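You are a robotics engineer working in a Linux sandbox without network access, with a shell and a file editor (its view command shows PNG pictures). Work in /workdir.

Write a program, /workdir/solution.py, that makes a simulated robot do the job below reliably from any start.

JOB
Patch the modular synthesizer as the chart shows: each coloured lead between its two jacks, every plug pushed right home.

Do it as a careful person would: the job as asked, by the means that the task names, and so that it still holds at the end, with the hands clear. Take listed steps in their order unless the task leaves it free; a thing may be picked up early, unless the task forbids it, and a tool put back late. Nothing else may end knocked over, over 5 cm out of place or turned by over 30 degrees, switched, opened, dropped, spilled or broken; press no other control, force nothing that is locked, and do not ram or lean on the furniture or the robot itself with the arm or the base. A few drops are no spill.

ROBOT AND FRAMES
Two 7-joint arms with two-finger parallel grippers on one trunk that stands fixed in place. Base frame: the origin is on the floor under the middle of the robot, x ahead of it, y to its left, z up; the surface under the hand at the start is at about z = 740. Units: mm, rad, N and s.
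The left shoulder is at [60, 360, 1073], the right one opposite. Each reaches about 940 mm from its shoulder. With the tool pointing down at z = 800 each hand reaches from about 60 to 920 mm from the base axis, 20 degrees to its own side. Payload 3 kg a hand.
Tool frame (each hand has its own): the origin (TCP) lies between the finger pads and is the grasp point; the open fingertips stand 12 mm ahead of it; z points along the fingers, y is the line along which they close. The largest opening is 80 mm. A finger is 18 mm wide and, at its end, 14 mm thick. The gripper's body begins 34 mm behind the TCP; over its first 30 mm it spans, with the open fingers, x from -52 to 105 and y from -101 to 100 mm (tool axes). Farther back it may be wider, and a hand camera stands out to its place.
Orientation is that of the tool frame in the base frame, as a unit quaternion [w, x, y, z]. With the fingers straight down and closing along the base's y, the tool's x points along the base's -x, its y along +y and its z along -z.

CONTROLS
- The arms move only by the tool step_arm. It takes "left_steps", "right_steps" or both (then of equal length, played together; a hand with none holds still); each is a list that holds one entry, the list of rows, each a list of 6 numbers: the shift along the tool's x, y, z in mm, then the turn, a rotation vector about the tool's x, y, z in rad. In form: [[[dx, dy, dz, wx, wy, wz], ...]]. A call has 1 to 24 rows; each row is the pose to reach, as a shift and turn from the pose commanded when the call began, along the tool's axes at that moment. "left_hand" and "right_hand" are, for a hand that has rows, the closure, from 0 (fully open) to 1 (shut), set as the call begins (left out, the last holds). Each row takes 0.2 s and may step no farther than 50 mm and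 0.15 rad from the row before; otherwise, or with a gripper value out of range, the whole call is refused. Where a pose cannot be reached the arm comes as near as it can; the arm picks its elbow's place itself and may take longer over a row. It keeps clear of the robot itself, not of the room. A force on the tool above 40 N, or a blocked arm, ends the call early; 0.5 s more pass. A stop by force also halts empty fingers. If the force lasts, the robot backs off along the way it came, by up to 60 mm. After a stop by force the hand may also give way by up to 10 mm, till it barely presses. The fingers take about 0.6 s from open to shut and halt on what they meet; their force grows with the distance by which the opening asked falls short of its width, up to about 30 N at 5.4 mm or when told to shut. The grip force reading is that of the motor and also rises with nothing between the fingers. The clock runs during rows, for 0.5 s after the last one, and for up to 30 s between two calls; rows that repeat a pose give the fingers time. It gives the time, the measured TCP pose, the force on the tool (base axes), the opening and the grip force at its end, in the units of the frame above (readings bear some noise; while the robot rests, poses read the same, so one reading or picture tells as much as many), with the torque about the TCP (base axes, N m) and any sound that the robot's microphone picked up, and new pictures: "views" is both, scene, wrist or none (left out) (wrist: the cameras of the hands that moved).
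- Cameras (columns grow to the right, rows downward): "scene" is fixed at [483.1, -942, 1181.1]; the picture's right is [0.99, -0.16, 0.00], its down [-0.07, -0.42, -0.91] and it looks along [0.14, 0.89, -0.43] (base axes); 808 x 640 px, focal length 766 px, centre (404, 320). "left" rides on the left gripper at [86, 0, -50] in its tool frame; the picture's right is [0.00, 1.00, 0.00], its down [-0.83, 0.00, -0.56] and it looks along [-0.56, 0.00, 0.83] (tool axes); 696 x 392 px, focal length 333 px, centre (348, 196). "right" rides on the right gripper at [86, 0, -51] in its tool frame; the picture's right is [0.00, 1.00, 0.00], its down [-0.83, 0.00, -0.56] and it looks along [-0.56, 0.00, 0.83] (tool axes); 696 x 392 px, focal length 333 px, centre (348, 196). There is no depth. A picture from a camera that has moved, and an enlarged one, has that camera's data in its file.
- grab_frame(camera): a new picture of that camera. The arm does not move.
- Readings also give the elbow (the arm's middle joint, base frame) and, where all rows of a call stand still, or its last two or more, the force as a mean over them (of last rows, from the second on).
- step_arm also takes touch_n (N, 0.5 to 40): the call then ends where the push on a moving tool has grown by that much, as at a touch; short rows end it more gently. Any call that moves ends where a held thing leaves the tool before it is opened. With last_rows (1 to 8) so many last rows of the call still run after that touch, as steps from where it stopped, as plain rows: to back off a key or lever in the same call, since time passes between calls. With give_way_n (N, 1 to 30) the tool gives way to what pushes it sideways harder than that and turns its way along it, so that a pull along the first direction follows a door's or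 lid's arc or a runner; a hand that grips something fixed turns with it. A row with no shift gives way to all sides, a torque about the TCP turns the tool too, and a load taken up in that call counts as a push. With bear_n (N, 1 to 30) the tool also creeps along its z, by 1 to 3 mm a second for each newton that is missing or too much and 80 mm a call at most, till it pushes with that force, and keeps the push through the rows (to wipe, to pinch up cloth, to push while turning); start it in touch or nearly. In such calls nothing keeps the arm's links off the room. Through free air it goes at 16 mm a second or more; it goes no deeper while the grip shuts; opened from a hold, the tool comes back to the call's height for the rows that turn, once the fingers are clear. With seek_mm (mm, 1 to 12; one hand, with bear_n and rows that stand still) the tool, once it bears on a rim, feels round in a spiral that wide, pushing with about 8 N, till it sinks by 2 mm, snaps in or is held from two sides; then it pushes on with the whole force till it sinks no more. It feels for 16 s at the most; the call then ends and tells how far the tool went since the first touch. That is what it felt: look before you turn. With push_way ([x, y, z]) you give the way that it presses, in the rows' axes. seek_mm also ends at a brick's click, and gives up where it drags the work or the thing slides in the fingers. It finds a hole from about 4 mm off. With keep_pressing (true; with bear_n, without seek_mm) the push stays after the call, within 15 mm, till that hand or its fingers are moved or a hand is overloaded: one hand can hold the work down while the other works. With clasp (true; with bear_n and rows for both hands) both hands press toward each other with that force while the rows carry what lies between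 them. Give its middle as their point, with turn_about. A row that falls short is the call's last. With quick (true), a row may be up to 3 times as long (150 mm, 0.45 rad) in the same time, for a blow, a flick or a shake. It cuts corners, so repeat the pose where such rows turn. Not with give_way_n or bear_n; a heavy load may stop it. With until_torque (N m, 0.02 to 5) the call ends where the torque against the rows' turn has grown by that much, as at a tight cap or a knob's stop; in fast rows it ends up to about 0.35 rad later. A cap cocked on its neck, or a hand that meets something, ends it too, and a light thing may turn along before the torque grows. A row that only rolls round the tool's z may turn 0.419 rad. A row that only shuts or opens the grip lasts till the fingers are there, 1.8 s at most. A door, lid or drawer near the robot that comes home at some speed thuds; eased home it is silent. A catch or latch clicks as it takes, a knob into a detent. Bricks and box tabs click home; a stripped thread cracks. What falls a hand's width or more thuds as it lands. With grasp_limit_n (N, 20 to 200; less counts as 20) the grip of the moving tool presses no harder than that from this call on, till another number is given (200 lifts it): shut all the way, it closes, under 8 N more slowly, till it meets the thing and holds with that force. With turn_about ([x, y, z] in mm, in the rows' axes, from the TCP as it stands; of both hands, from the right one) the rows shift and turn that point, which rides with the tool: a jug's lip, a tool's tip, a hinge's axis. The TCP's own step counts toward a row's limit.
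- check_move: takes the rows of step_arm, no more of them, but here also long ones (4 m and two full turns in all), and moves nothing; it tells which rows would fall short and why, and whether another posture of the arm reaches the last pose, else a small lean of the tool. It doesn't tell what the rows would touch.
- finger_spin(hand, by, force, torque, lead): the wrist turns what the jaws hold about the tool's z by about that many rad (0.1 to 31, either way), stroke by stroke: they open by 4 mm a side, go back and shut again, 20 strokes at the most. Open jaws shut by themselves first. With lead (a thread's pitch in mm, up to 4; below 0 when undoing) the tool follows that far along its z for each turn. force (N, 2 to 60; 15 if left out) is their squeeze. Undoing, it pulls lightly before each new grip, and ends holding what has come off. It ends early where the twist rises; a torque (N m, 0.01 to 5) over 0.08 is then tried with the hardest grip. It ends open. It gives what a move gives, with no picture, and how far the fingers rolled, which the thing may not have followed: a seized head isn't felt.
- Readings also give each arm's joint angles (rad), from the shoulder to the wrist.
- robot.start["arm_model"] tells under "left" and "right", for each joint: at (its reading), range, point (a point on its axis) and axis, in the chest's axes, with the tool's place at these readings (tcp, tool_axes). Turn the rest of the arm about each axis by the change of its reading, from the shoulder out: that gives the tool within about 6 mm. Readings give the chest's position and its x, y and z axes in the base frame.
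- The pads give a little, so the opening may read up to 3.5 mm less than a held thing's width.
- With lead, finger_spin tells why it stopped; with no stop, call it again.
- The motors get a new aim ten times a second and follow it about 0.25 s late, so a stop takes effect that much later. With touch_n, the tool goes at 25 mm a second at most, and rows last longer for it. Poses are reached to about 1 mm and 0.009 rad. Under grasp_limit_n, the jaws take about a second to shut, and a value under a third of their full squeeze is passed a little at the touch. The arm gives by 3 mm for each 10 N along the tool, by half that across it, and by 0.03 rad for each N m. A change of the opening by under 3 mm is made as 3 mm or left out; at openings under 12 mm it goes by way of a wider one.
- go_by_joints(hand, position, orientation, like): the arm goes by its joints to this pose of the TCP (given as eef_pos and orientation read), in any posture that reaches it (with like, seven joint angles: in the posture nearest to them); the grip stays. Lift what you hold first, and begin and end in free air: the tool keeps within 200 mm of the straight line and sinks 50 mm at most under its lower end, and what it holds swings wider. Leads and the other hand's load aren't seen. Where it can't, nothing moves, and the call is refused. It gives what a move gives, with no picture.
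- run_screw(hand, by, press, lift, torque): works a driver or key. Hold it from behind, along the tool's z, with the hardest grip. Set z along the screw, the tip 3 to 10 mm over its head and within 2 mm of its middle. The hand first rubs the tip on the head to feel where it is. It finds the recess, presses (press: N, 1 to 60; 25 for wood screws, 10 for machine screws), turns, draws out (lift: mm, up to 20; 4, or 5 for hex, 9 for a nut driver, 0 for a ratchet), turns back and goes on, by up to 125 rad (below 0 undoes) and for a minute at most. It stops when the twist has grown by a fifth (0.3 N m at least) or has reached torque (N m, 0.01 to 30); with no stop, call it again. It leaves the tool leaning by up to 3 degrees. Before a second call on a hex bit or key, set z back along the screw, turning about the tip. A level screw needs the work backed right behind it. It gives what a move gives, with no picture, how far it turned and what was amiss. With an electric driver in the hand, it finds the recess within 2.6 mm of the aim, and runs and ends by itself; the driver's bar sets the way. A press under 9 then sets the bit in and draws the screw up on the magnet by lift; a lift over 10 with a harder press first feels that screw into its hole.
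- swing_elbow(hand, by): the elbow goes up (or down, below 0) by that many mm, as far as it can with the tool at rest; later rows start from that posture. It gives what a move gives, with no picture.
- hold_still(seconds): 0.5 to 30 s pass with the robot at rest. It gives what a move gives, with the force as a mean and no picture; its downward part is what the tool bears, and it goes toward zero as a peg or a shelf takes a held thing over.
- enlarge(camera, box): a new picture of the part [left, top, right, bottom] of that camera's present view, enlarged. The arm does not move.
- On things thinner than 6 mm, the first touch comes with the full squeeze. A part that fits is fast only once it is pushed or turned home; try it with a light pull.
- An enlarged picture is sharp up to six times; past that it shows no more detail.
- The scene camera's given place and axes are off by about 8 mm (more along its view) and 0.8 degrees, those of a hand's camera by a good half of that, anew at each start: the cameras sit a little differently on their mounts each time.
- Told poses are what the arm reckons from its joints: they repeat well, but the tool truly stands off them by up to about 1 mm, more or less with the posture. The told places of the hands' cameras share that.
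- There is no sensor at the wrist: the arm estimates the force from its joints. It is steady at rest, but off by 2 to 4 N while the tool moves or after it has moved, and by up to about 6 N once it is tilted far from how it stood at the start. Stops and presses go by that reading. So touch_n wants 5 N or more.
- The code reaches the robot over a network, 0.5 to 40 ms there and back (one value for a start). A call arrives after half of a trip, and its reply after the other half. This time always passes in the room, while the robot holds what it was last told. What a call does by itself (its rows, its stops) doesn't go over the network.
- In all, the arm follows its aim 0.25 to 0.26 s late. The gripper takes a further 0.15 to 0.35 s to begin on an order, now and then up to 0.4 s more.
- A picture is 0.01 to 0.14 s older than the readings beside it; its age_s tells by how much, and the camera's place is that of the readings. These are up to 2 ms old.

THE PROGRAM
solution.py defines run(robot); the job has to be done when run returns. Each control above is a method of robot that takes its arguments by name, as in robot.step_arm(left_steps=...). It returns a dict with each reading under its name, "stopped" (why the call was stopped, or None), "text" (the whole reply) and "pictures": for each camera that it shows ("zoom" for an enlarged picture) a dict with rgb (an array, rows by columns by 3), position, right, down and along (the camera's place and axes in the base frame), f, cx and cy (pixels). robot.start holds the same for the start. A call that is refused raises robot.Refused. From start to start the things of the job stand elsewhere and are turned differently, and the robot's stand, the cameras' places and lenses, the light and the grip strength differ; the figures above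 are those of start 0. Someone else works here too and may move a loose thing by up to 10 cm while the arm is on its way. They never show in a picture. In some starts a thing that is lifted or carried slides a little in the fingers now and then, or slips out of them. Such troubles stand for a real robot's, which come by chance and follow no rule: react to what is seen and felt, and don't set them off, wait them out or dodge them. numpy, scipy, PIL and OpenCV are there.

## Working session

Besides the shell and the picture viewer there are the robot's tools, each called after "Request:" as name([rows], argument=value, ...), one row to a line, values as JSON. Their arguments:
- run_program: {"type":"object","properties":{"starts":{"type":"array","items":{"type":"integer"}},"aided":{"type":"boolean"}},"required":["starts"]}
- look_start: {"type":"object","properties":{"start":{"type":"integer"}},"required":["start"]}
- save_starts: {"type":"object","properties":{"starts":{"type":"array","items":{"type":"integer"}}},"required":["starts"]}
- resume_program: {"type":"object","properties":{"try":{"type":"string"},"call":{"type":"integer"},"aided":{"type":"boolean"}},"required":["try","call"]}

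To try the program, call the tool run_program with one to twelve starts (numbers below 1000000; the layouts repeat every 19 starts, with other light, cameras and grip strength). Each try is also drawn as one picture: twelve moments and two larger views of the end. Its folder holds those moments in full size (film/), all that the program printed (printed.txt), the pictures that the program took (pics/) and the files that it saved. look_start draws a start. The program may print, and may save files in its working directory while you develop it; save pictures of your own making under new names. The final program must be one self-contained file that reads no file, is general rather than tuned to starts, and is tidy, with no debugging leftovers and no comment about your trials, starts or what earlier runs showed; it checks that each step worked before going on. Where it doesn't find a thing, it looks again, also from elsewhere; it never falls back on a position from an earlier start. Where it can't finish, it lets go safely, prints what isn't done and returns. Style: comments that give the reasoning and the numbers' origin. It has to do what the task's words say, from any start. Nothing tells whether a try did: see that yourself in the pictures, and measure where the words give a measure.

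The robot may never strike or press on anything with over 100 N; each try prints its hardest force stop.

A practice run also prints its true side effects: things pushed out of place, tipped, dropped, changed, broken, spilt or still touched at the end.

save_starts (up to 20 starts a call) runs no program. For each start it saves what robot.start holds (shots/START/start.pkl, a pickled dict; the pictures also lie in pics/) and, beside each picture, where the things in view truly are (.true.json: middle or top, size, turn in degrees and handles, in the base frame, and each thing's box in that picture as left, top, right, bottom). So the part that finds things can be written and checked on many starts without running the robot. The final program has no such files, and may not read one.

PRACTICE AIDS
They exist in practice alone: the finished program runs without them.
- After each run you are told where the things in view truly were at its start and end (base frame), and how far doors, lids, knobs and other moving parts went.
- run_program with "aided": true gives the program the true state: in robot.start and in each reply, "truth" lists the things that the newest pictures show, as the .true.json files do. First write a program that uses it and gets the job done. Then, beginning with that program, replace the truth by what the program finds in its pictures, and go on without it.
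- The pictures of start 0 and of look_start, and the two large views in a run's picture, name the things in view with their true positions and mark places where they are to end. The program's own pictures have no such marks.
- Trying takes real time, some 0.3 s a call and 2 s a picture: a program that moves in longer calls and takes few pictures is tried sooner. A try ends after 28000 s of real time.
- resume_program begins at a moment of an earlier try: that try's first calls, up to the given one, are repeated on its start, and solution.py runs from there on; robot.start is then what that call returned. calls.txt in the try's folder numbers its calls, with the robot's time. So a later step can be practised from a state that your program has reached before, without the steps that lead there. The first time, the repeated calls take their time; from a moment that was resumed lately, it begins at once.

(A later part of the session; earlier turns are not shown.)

View /workdir/dev/m0.png

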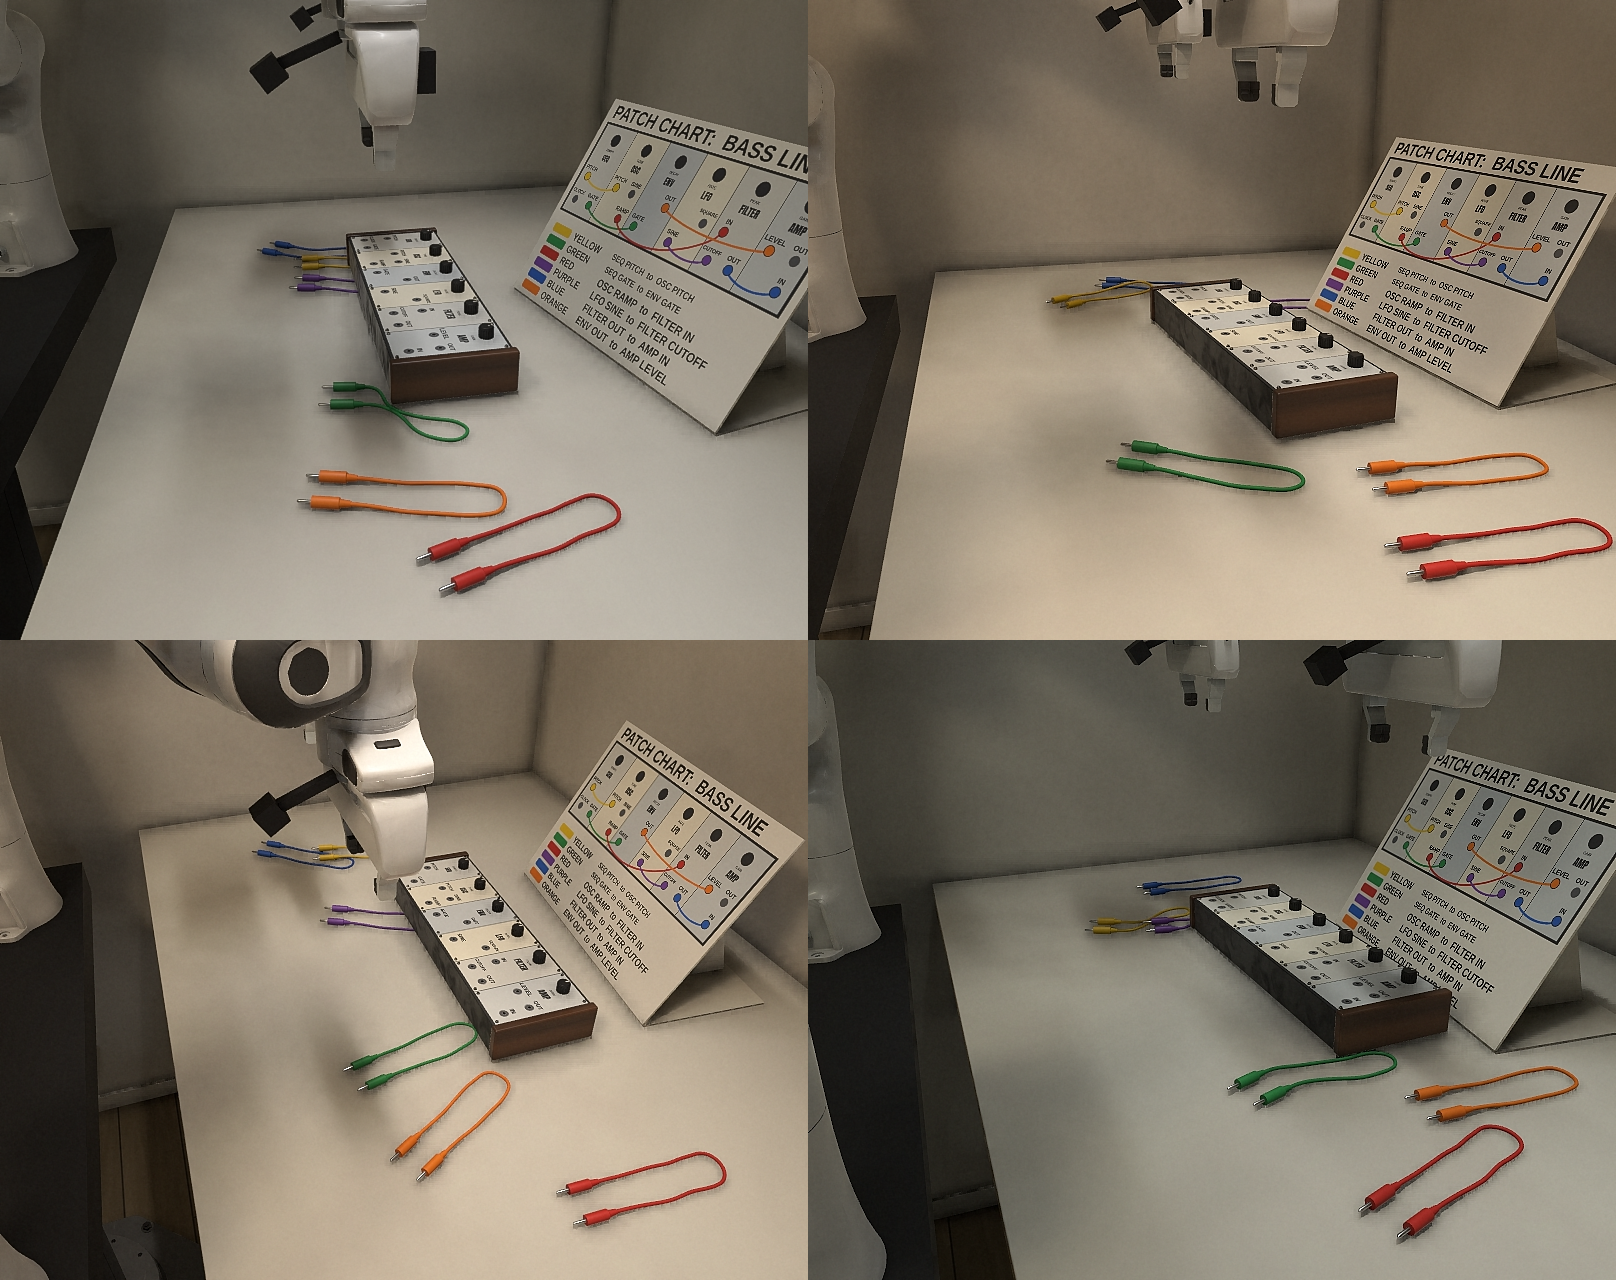

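View /workdir/dev/m1.png

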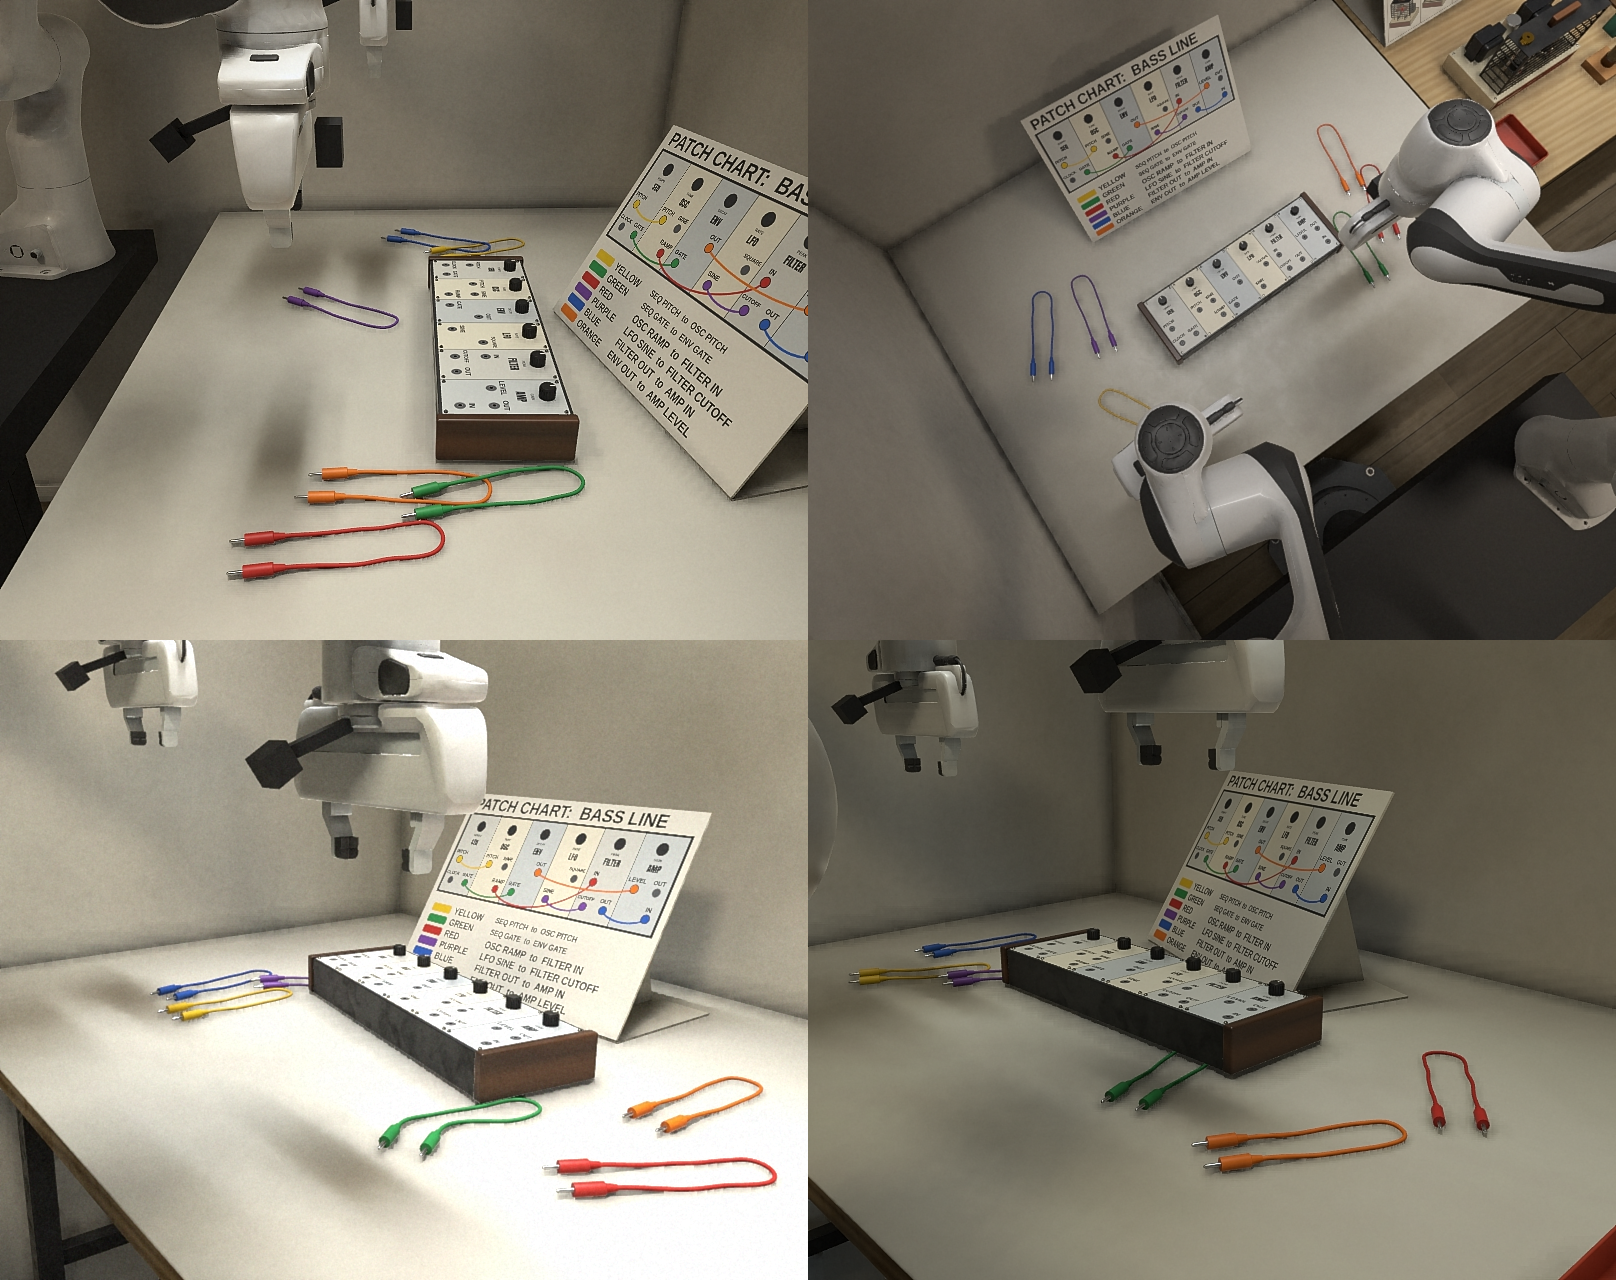

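View /workdir/dev/m2.png

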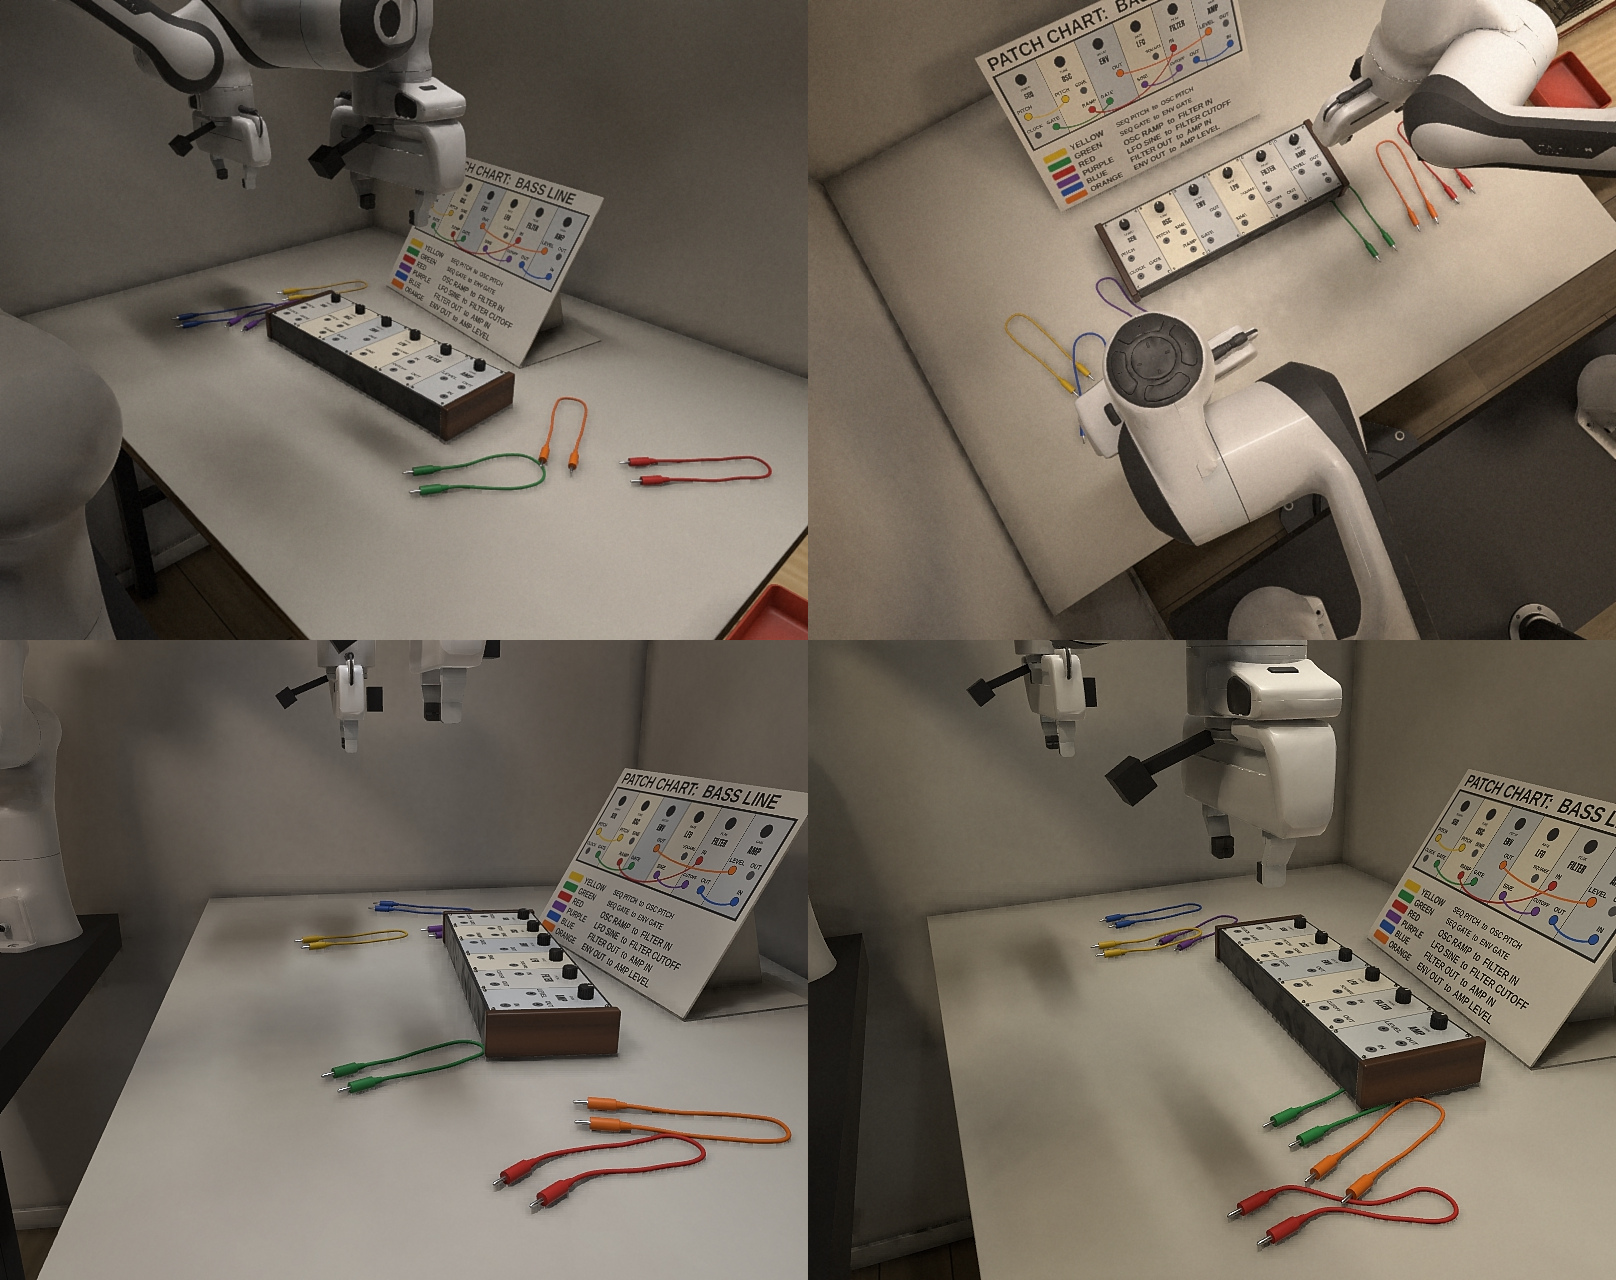

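View /workdir/dev/m3.png

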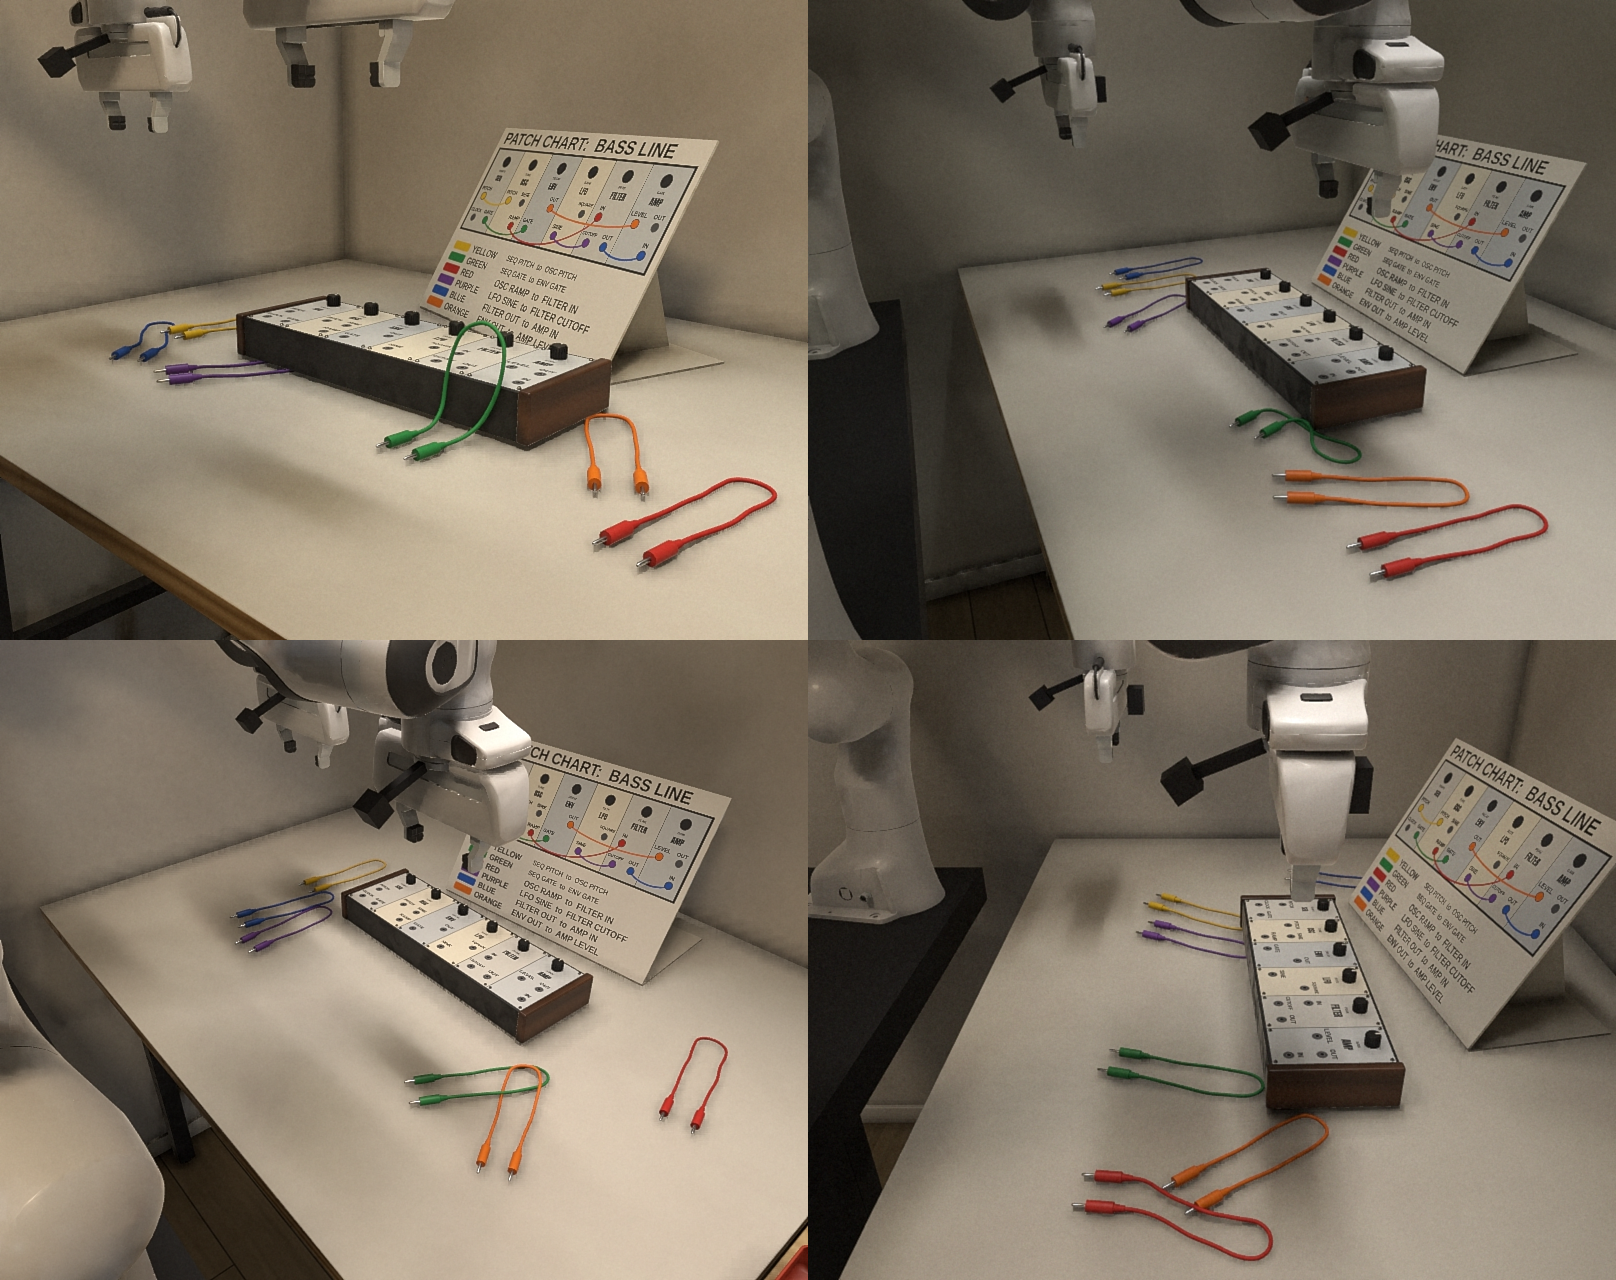

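View /workdir/dev/m4.png

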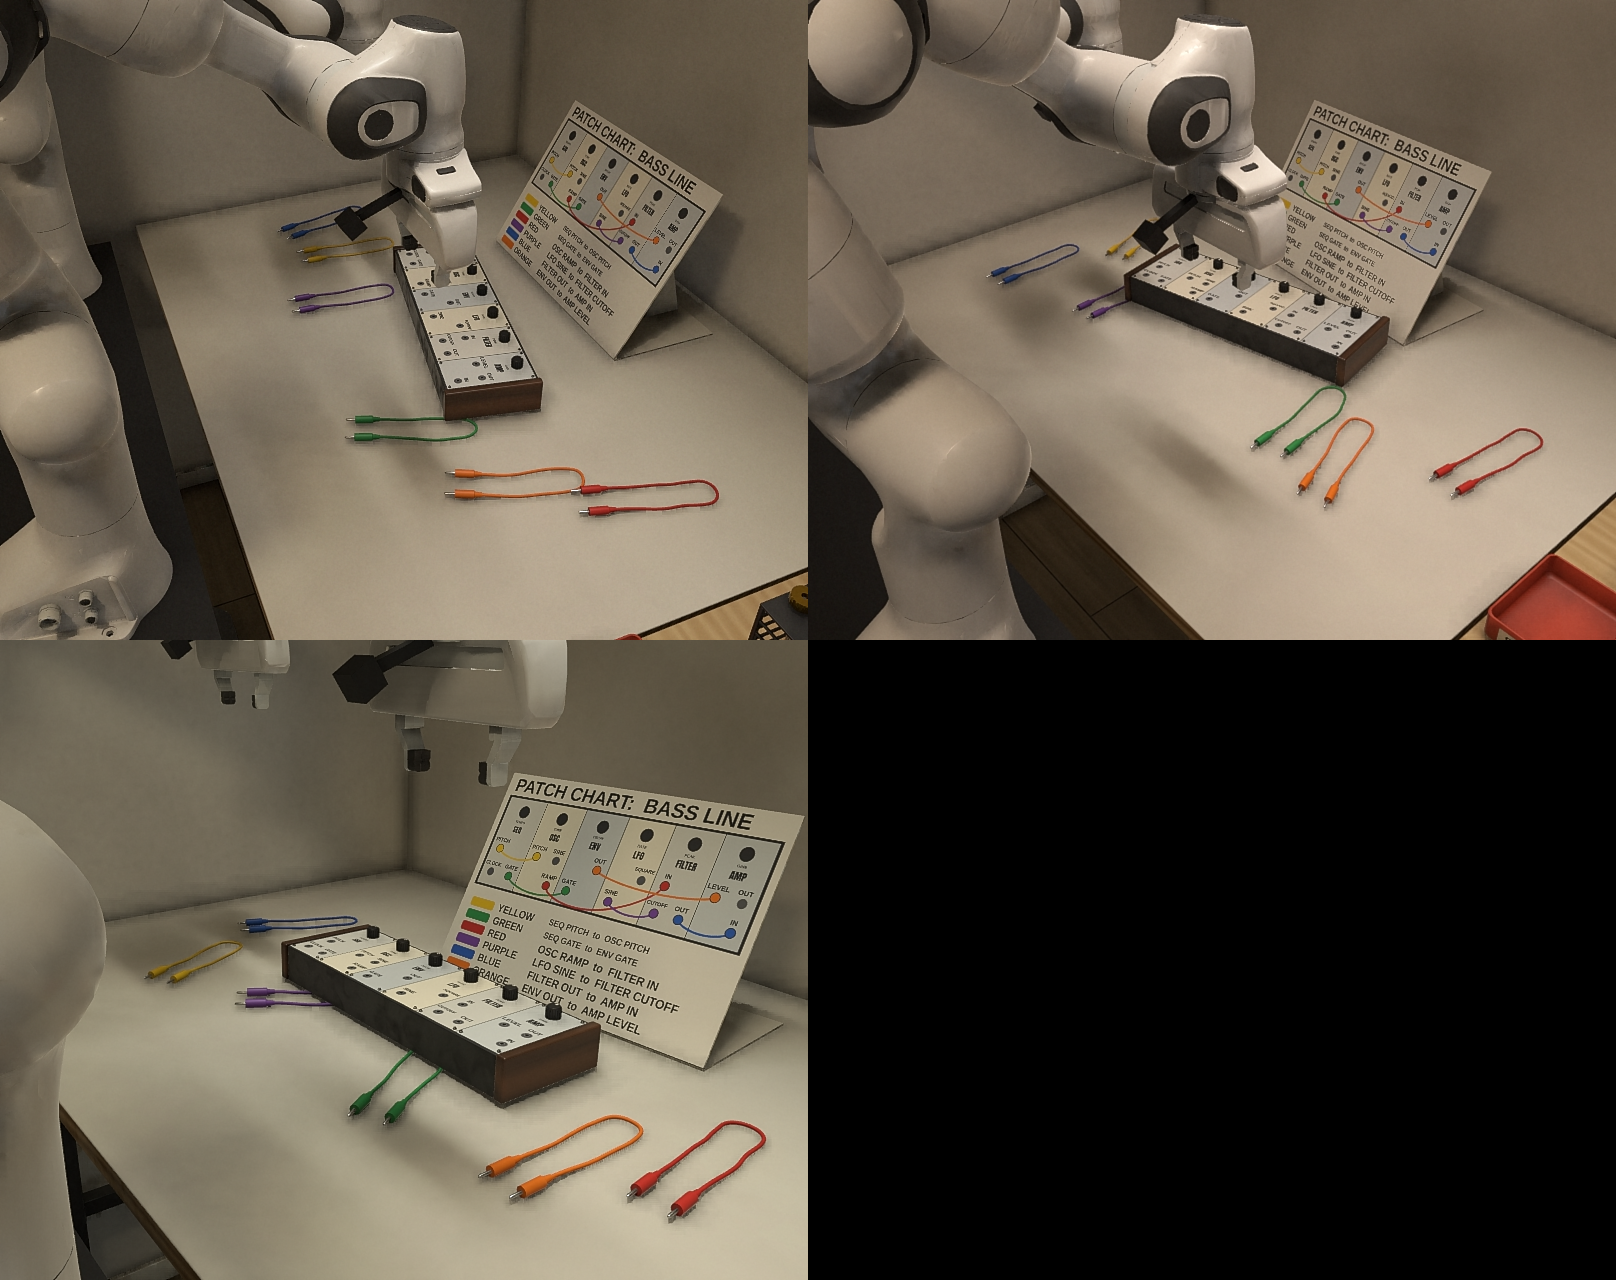

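```bash
cd /workdir; python3 -c "
import json,pickle
for s in range(19):
    d={}
    for c in ['scene','left','right']:
        for t in json.load(open(f'shots/{s}/pics/000_{c}.true.json'))['things']:
            if 'plug' in t['name']: d[(t['name'],tuple(t['centre']))]=t
            elif 'lead' not in t['name']: print(t)
    st=pickle.load(open(f'shots/{s}/start.pkl','rb'))
    print(s, st['left_eef_pos'], st['right_eef_pos'], st['chest position'], [round(st['pictures'][c]['f']) for c in ['scene','left','right']], st['pictures']['scene']['position'])
    print('   ',' | '.join(f\"{k[0][:3]} {k[1][0]:.0f},{k[1][1]:.0f},{k[1][2]:.0f} y{t['yaw']:.0f} t{t['tilt']}\" for k,t in sorted(d.items())))
"
```

```text
0 [622.6, 220.4, 1047.1] [575.9, -233.5, 1035.9] [0.0, -0.1, 1072.9] [766, 333, 333] [ 483.1 -942.  1181.1]
    blu 453,292,746 y56 t90 | blu 475,323,746 y56 t90 | gre 530,-212,746 y81 t90 | gre 536,-174,746 y81 t90 | ora 500,-376,746 y75 t90 | ora 510,-340,746 y75 t90 | pur 506,126,746 y76 t90 | pur 515,163,746 y76 t90 | yel 516,210,746 y88 t91 | yel 517,248,746 y88 t90
1 [593.7, 295.4, 1103.8] [556.2, -206.9, 1092.4] [-0.0, -0.0, 1073.0] [799, 333, 333] [ 311.1 -895.5 1119.9]
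    blu 511,448,746 y71 t90 | blu 524,484,746 y71 t90 | gre 432,-199,746 y59 t90 | gre 451,-167,746 y59 t90 | ora 660,-305,746 y87 t90 | ora 662,-267,746 y87 t90 | pur 673,300,746 y58 t90 | pur 693,332,746 y58 t90 | yel 420,386,746 y120 t90 | yel 439,353,746 y120 t90
2 [545.4, 260.8, 1030.5] [503.4, -193.2, 1047.4] [0.1, -0.0, 1072.9] [710, 333, 333] [ 320.7 -780.6 1400. ]
    blu 482,406,746 y52 t90 | blu 506,436,746 y52 t90 | gre 491,-170,746 y101 t90 | gre 498,-207,746 y101 t90 | ora 500,-311,746 y119 t90 | ora 518,-344,746 y119 t90 | pur 546,146,746 y63 t90 | pur 563,180,746 y63 t90 | yel 586,352,746 y77 t88 | yel 595,390,746 y77 t90
3 [614.6, 249.9, 1072.2] [657.4, -201.0, 1074.1] [0.0, 0.2, 1072.9] [791, 333, 333] [ 189.  -890.5 1185.6]
    blu 576,418,746 y92 t90 | blu 578,380,746 y92 t90 | gre 477,-238,746 y109 t90 | gre 489,-274,746 y109 t90 | ora 633,-363,746 y89 t90 | ora 634,-325,746 y89 t90 | pur 530,203,746 y81 t90 | pur 536,241,746 y81 t90 | yel 443,235,746 y66 t90 | yel 459,270,746 y66 t90
4 [589.7, 262.1, 1072.4] [511.6, -194.4, 1010.3] [0.1, -0.1, 1073.0] [729, 333, 333] [ 598.8 -828.1 1236.3]
    blu 617,416,746 y70 t90 | blu 642,453,746 y68 t90 | gre 633,-266,746 y106 t87 | gre 635,-296,746 y102 t90 | ora 532,-271,746 y90 t90 | ora 543,-236,746 y94 t90 | pur 464,166,746 y57 t90 | pur 485,198,746 y57 t90 | yel 691,359,746 y108 t89 | yel 705,326,746 y113 t90
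5 [479.7, 234.0, 1007.4] [589.3, -245.1, 1021.4] [-0.2, -0.1, 1073.1] [542, 333, 333] [ 441.5  209.3 1848.5]
    blu 769,380,746 y60 t90 | blu 788,413,746 y60 t90 | gre 547,-322,746 y83 t90 | gre 552,-284,746 y83 t90 | ora 743,-413,746 y76 t90 | ora 752,-376,746 y76 t90 | pur 747,245,746 y78 t90 | pur 755,282,746 y78 t90 | yel 513,263,746 y119 t90 | yel 532,229,746 y119 t90
6 [510.3, 290.3, 1085.4] [474.4, -230.6, 1001.9] [-0.1, -0.0, 1072.8] [859, 333, 333] [  78.6 -761.4 1080.9]
    blu 522,322,746 y102 t90 | blu 530,285,746 y102 t90 | gre 496,-220,746 y122 t90 | gre 516,-252,746 y122 t90 | ora 722,-355,746 y89 t90 | ora 722,-317,746 y89 t90 | pur 651,258,746 y68 t90 | pur 665,293,746 y68 t90 | yel 499,238,746 y94 t90 | yel 502,200,746 y94 t90
7 [538.9, 293.9, 1033.9] [543.8, -176.4, 1063.1] [0.1, 0.1, 1072.9] [879, 333, 333] [  10.3 -754.3 1098.9]
    blu 605,442,746 y86 t90 | blu 607,479,746 y86 t90 | gre 487,-137,746 y109 t90 | gre 500,-173,746 y109 t90 | ora 472,-311,746 y62 t90 | ora 489,-277,746 y62 t90 | pur 556,290,746 y72 t90 | pur 568,326,746 y72 t90 | yel 469,384,746 y67 t90 | yel 483,419,746 y67 t90
8 [614.1, 287.0, 999.1] [550.5, -205.3, 1062.1] [-0.0, 0.1, 1073.0] [684, 333, 333] [  28.5 -797.2 1282. ]
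    blu 495,292,746 y74 t90 | blu 506,328,746 y74 t90 | gre 498,-333,746 y60 t90 | gre 517,-300,746 y60 t90 | ora 659,-384,746 y118 t90 | ora 677,-418,746 y118 t90 | pur 562,249,746 y110 t90 | pur 575,213,746 y110 t90 | yel 708,269,746 y73 t90 | yel 719,305,746 y73 t90
9 [434.1, 296.7, 1093.2] [620.8, -135.1, 1032.8] [-0.1, 0.1, 1073.1] [610, 333, 333] [ 361.7  289.9 1796.6]
    blu 485,423,746 y64 t90 | blu 501,457,746 y64 t90 | gre 500,-145,746 y91 t90 | gre 501,-183,746 y91 t90 | ora 503,-283,746 y80 t90 | ora 510,-245,746 y80 t90 | pur 552,255,746 y77 t90 | pur 561,292,746 y77 t90 | yel 576,443,746 y106 t90 | yel 587,406,746 y106 t90
10 [589.2, 284.6, 1052.7] [648.1, -192.1, 1103.5] [0.1, -0.1, 1072.9] [774, 333, 333] [ 521.5 -945.1 1112.4]
    blu 649,436,746 y71 t90 | blu 662,472,746 y71 t90 | gre 541,-228,746 y113 t90 | gre 556,-263,746 y113 t90 | ora 768,-370,746 y73 t90 | ora 779,-333,746 y73 t90 | pur 725,285,746 y100 t90 | pur 731,247,746 y100 t90 | yel 513,254,746 y106 t90 | yel 523,218,746 y106 t90
11 [471.5, 212.3, 1062.4] [519.6, -274.3, 1016.9] [0.1, -0.1, 1073.1] [715, 333, 333] [ 278.5 -806.5 1167.2]
    blu 570,378,746 y100 t90 | blu 576,341,746 y100 t90 | gre 565,-269,746 y103 t90 | gre 574,-306,746 y103 t90 | ora 562,-350,746 y113 t90 | ora 577,-385,746 y113 t90 | pur 620,238,746 y121 t90 | pur 640,205,746 y121 t90 | yel 525,220,746 y88 t90 | yel 526,258,746 y88 t90
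12 [598.3, 266.7, 1025.1] [509.5, -192.0, 1073.1] [0.0, -0.1, 1073.0] [879, 333, 333] [  23.8 -706.4 1060.4]
    blu 548,259,746 y121 t90 | blu 567,226,746 y121 t90 | gre 576,-222,746 y85 t90 | gre 579,-184,746 y85 t90 | ora 630,-363,746 y123 t90 | ora 650,-394,746 y123 t90 | pur 541,118,746 y64 t90 | pur 558,152,746 y64 t90 | yel 657,269,746 y87 t90 | yel 659,307,746 y87 t90
13 [436.9, 302.5, 1020.3] [609.4, -192.3, 1010.1] [-0.1, -0.1, 1073.0] [757, 333, 333] [ 208.2 -814.2 1152. ]
    blu 547,480,746 y105 t90 | blu 556,443,746 y105 t90 | gre 522,-129,746 y112 t90 | gre 537,-164,746 y112 t90 | ora 505,-292,746 y65 t90 | ora 521,-258,746 y65 t90 | pur 466,231,746 y126 t90 | pur 489,200,746 y126 t90 | yel 503,403,746 y98 t90 | yel 508,366,746 y98 t90
14 [657.9, 211.8, 1028.5] [544.5, -230.4, 1063.6] [0.1, -0.1, 1073.0] [704, 333, 333] [  62.7 -734.2 1388.8]
    blu 532,235,746 y82 t90 | blu 538,272,746 y82 t90 | gre 488,-280,746 y60 t89 | gre 508,-248,746 y62 t90 | ora 478,-387,746 y120 t90 | ora 498,-418,746 y119 t90 | pur 503,197,746 y96 t90 | pur 507,159,746 y96 t90 | yel 695,259,746 y87 t90 | yel 697,297,746 y88 t90
15 [433.9, 318.7, 1008.5] [651.4, -226.8, 1051.3] [0.1, -0.1, 1073.2] [770, 333, 333] [ 578.3 -801.7 1283.9]
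    blu 735,427,746 y77 t90 | blu 743,464,746 y77 t90 | gre 475,-116,746 y75 t90 | gre 484,-79,746 y75 t90 | ora 555,-277,746 y126 t90 | ora 577,-308,746 y126 t90 | pur 489,220,746 y65 t90 | pur 504,254,746 y65 t90 | yel 491,321,746 y60 t90 | yel 510,354,746 y60 t90
16 [614.9, 254.3, 1004.5] [500.4, -282.5, 1045.5] [-0.0, 0.0, 1072.9] [879, 333, 333] [  122.1 -1133.6  1589.6]
    blu 498,401,746 y106 t90 | blu 508,364,746 y106 t90 | gre 423,-243,746 y68 t90 | gre 436,-207,746 y68 t90 | ora 507,-399,746 y64 t90 | ora 523,-365,746 y64 t90 | pur 445,103,746 y85 t90 | pur 449,141,746 y85 t90 | yel 509,261,746 y86 t90 | yel 512,299,746 y86 t90
17 [619.0, 180.1, 1031.2] [476.7, -268.9, 1033.7] [0.0, 0.2, 1072.9] [879, 333, 333] [-118.2 -976.1 1543.3]
    blu 494,373,746 y95 t90 | blu 497,335,746 y95 t90 | gre 538,-295,746 y96 t90 | gre 556,-334,746 y97 t90 | ora 521,-395,746 y109 t90 | ora 529,-432,746 y113 t90 | pur 548,168,746 y96 t90 | pur 552,131,746 y96 t91 | yel 703,304,746 y114 t90 | yel 718,270,746 y114 t90
18 [604.6, 339.3, 1104.9] [488.0, -238.8, 1088.3] [0.2, -0.1, 1073.0] [874, 333, 333] [  11.5 -781.  1180.5]
    blu 642,403,746 y69 t90 | blu 655,438,746 y69 t90 | gre 452,-154,746 y119 t90 | gre 470,-187,746 y119 t90 | ora 488,-356,746 y90 t90 | ora 488,-318,746 y90 t90 | pur 493,136,746 y59 t90 | pur 513,168,746 y59 t90 | yel 436,311,746 y118 t90 | yel 454,277,746 y118 t90
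```

```bash
cd /workdir; cat > dev/lib0.py <<'EOF'
import numpy as np, cv2, time, pickle
from scipy.spatial.transform import Rotation as Rot
np.set_printoptions(precision=2, suppress=True, linewidth=160)
def q2R(q): return Rot.from_quat([q[1],q[2],q[3],q[0]]).as_matrix()
def R2q(R):
    q=Rot.from_matrix(R).as_quat(); return [float(q[3]),float(q[0]),float(q[1]),float(q[2])]
DOWN=np.diag([-1.,1,-1])
def Rz(a): return Rot.from_euler('z',a,degrees=True).as_matrix()
def Ry(a): return Rot.from_euler('y',a,degrees=True).as_matrix()
def Rx(a): return Rot.from_euler('x',a,degrees=True).as_matrix()
class Bot:
    def __init__(s,robot):
        s.r=robot; s.last=dict(robot.start); s.n=0
    def pose(s,h): return np.array(s.last[h+'_eef_pos'],float), q2R(s.last[h+'_orientation'])
    def upd(s,rep):
        s.last.update(rep); s.rep=rep; return rep
    def move(s,h,p,R=None,step=40,rs=0.12,grip=None,**kw):
        for _ in range(6):
            p0,R0=s.pose(h)
            if R is None: R=R0
            d=R0.T@(np.array(p,float)-p0); w=Rot.from_matrix(R0.T@R).as_rotvec()
            n=int(max(1,np.ceil(np.linalg.norm(d)/step),np.ceil(np.linalg.norm(w)/rs)))
            rows=[[*map(float,d*(i+1)/n),*map(float,w*(i+1)/n)] for i in range(min(n,24))]
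            a={h+'_steps':[rows]}
            if grip is not None: a[h+'_hand']=grip
            t=time.time()
            rep=s.upd(s.r.step_arm(**a,**kw))
            if n<=24 or rep['stopped']: break
        p1,R1=s.pose(h)
        print(f"move {h} t={rep['time_s']} real={time.time()-t:.1f} err={p1-p} {np.degrees(Rot.from_matrix(R1@R.T).as_rotvec())} F={rep[h+'_wrist_force']} T={rep[h+'_ft_torque']} op={rep[h+'_opening']} gf={rep[h+'_grasp_force']} q={rep[h+'_joint angles']} stop={rep['stopped']}")
        return rep
    def grip(s,h,c,n=4,**kw):
        rep=s.upd(s.r.step_arm(**{h+'_steps':[[[0]*6]*n],h+'_hand':c},**kw))
        print('grip',h,c,rep[h+'_opening'],rep[h+'_grasp_force'],rep[h+'_wrist_force'],rep['stopped'])
        return rep
    def pic(s,cam,box=None,name=None):
        t=time.time()
        if box is None: rep=s.r.grab_frame(camera=cam); p=rep['pictures'][cam]
        else: rep=s.r.enlarge(camera=cam,box=[int(b) for b in box]); p=rep['pictures']['zoom']
        s.upd(rep)
        p=dict(p); p['cam']=cam; p['truth']=rep.get('truth')
        for h in ('left','right'): p[h]=s.pose(h)
        name=name or f'p{s.n:03d}'; s.n+=1
        pickle.dump(p,open(name+'.pkl','wb'))
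        print('pic',name,cam,box,p['rgb'].shape,p['f'],p['cx'],p['cy'],f'real={time.time()-t:.1f}')
        return p
def proj(p,X):
    X=np.array(X,float)-p['position']
    z=X@p['along']
    return np.stack([p['cx']+p['f']*(X@p['right'])/z,p['cy']+p['f']*(X@p['down'])/z],-1)
def around(p,X,w,h=None):
    u,v=proj(p,X); h=h or w
    H,W=p['rgb'].shape[:2]
    u=np.clip(u,w/2,W-w/2); v=np.clip(v,h/2,H-h/2)
    return [u-w/2,v-h/2,u+w/2,v+h/2]
EOF
cat > dev/e1.py <<'EOF'
def run(robot):
    b=Bot(robot)
    print(robot.start.get('truth'))
    sc=b.pic('scene')
    print(b.rep['text'])
    b.move('left',[500,400,1100],DOWN)
    # camera straight down
    Rc=Ry(34)@DOWN
    print(Rc)
    for y in (-120,0,120):
        b.move('right',[655,y,900],Rc)
        p=b.pic('right')
        b.pic('right',[174,98,522,294])
    print(b.rep['text'])
    b.move('right',[560,-360,850],Rc)
    p=b.pic('right')
    b.pic('right',around(p,[510,-340,746],116,116))
    b.move('right',[510,-340,800],Rz(-15)@Ry(45)@DOWN)
    p=b.pic('right')
    b.pic('scene')
    b.pic('scene',around(sc,[560,-340,830],300))
    d=Rz(-15)@np.array([-1,0,0])
    b.move('right',np.array([510,-340,770]),Rz(-15)@Ry(45)@DOWN,grip=0.7)
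    b.move('right',np.array([510,-340,745]),Rz(-15)@Ry(45)@DOWN,step=3,touch_n=6)
    print(b.rep['text'])
    b.pic('scene',around(sc,[560,-340,800],300))
    p=b.pic('right')
    b.pic('scene',around(sc,[510,-340,750],100))
    b.move('right',b.pose('right')[0]+[0,0,20],Rz(-15)@Ry(45)@DOWN)
    b.move('right',[550,-340,900],DOWN)
EOF
cat dev/lib0.py dev/e1.py > solution.py
```

```text
(no output)
```

Request:
run_program(starts=[0], aided=true)

```text
start 0: the program crashed; ended at 11 s after 13 calls; force stops 0; side effects: none; picture: runs/002_start0/film.png
truly, at the start (base frame, mm): blue patch lead middle [555.0, 276.0, 743.0]; blue plug middle [475.0, 323.0, 746.0], turned 56.0 degrees; blue plug middle [453.0, 292.0, 746.0], turned 56.0 degrees; yellow patch lead middle [615.0, 226.0, 743.0]; yellow plug middle [517.0, 248.0, 746.0], turned 88.0 degrees; yellow plug middle [516.0, 210.0, 746.0], turned 88.0 degrees; purple patch lead middle [606.0, 121.0, 743.0]; purple plug middle [515.0, 163.0, 746.0], turned 76.0 degrees; purple plug middle [506.0, 126.0, 746.0], turned 76.0 degrees; green patch lead middle [605.0, -245.0, 743.0]; green plug middle [536.0, -174.0, 746.0], turned 81.0 degrees; green plug middle [530.0, -212.0, 746.0], turned 81.0 degrees; orange patch lead middle [600.0, -383.0, 743.0]; orange plug middle [510.0, -340.0, 746.0], turned 75.0 degrees; orange plug middle [500.0, -376.0, 746.0], turned 75.0 degrees; red patch lead middle [693.0, -442.0, 743.0]
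truly, at the end (base frame, mm): blue patch lead middle [555.0, 276.0, 743.0]; blue plug middle [475.0, 323.0, 746.0], turned 56.0 degrees; blue plug middle [453.0, 292.0, 746.0], turned 56.0 degrees; yellow patch lead middle [615.0, 226.0, 743.0]; yellow plug middle [517.0, 248.0, 746.0], turned 88.0 degrees; yellow plug middle [516.0, 210.0, 746.0], turned 88.0 degrees; purple patch lead middle [606.0, 121.0, 743.0]; purple plug middle [515.0, 163.0, 746.0], turned 76.0 degrees; purple plug middle [506.0, 126.0, 746.0], turned 76.0 degrees; green patch lead middle [605.0, -245.0, 743.0]; green plug middle [536.0, -174.0, 746.0], turned 81.0 degrees; green plug middle [530.0, -212.0, 746.0], turned 81.0 degrees; orange patch lead middle [600.0, -383.0, 743.0]; orange plug middle [510.0, -340.0, 746.0], turned 75.0 degrees; orange plug middle [500.0, -376.0, 746.0], turned 75.0 degrees; red patch lead middle [693.0, -442.0, 743.0]
, [627.0, -484.0, 745.0], [756.0, -437.0, 742.0], [748.0, -406.0, 742.0]], 'top_z': 745.0}]
pic p000 scene None (640, 808, 3) 765.8 404.0 320.0 real=0.8
taken
move left t=2.6 real=3.2 err=[ 0.8 -0.5 -0.4] [0. 0. 0.] F=[2.0, -0.2, 0.2] T=[-0.04, 0.21, -0.03] op=80.1 gf=0.1 q=[-0.012, -0.34, -0.072, 2.358, -0.026, 1.124, -0.068] stop=None
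[[-0.83  0.   -0.56]
 [ 0.    1.    0.  ]
 [ 0.56  0.   -0.83]]
move right t=4.2 real=2.0 err=[-0.5  0.1  1.2] [ 0.03 -0.03  0.11] F=[0.2, 1.3, -2.0] T=[-0.14, 0.26, 0.19] op=80.1 gf=0.0 q=[0.239, 0.874, 0.134, 1.157, 0.093, 1.677, 0.337] stop=None
pic p001 right None (392, 696, 3) 333.4 348.0 196.0 real=0.5
pic p002 right [174, 98, 522, 294] (392, 696, 3) 666.8 348.0 196.0 real=0.4
move right t=7.0 real=3.7 err=[-1.4 -1.7 -1.7] [ 0.08 -0.17 -0.14] F=[2.1, 1.2, -0.8] T=[-0.06, 0.39, 0.0] op=80.1 gf=0.0 q=[0.461, 1.285, -0.019, 0.421, 0.288, 1.965, 0.492] stop=None
pic p003 right None (392, 696, 3) 333.4 348.0 196.0 real=0.7
pic p004 right [174, 98, 522, 294] (392, 696, 3) 666.8 348.0 196.0 real=0.5
move right t=7.9 real=0.9 err=[  -1.4 -121.7   -1.5] [ 0.08 -0.17 -0.14] F=[2.1, 1.2, -0.7] T=[-0.06, 0.38, 0.02] op=80.1 gf=0.1 q=[0.461, 1.285, -0.019, 0.421, 0.288, 1.965, 0.492] stop=None
pic p005 right None (392, 696, 3) 333.4 348.0 196.0 real=0.5
pic p006 right [174, 98, 522, 294] (392, 696, 3) 666.8 348.0 196.0 real=0.4
2.00 times; it has an f, cx and cy of its own
move right t=10.9 real=3.6 err=[-0.4  0.9  0.3] [ 0.19 -0.17 -0.18] F=[1.5, 2.0, -1.6] T=[0.03, 0.34, 0.09] op=80.1 gf=0.1 q=[0.239, 0.534, -0.26, 1.908, 0.126, 1.314, -0.091] stop=None
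pic p007 right None (392, 696, 3) 333.4 348.0 196.0 real=0.5
Traceback (most recent call last):
  File "solution.py", line 72, in run
    b.pic('right',around(p,[510,-340,746],116,116))
                  ~~~~~~^^^^^^^^^^^^^^^^^^^^^^^^^^
  File "solution.py", line 52, in around
    u,v=proj(p,X); h=h or w
        ~~~~^^^^^
  File "solution.py", line 50, in proj
    return np.stack([p['cx']+p['f']*(X@p['right'])/z,p['cy']+p['f']*(X@p['down'])/z],-1)
                                     ~^~~~~~~~~~~
ValueError: setting an array element with a sequence. The requested array has an inhomogeneous shape after 2 dimensions. The detected shape was (2, 3) + inhomogeneous part.
```

```bash
cd /workdir; ls -R runs/002_start0 | head -60; cat runs/002_start0/calls.txt
```

```text
runs/002_start0:
calls.txt
film
film.png
p000.pkl
p001.pkl
p002.pkl
p003.pkl
p004.pkl
p005.pkl
p006.pkl
p007.pkl
pics
printed.txt
solution.py

runs/002_start0/film:
00_0s.png
01_0s.png
02_0s.png
03_0s.png
04_0s.png
05_0s.png
06_7s.png
07_7s.png
08_7s.png
09_7s.png
10_11s.png
11_11s.png

runs/002_start0/pics:
000_left.json
000_left.png
000_right.json
000_right.png
000_scene.json
000_scene.png
001_scene.json
001_scene.png
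004_right.json
004_right.png
005_zoom.json
005_zoom.png
008_right.json
008_right.png
009_zoom.json
009_zoom.png
011_right.json
011_right.png
012_zoom.json
012_zoom.png
014_right.json
014_right.png
1 0.1 s grab_frame
2 2.6 s step_arm
3 4.2 s step_arm
4 4.2 s grab_frame
5 4.2 s enlarge
6 7.0 s step_arm
7 7.1 s grab_frame
8 7.1 s enlarge
9 7.9 s step_arm
10 7.9 s grab_frame
11 8.0 s enlarge
12 10.9 s step_arm
13 10.9 s grab_frame
```

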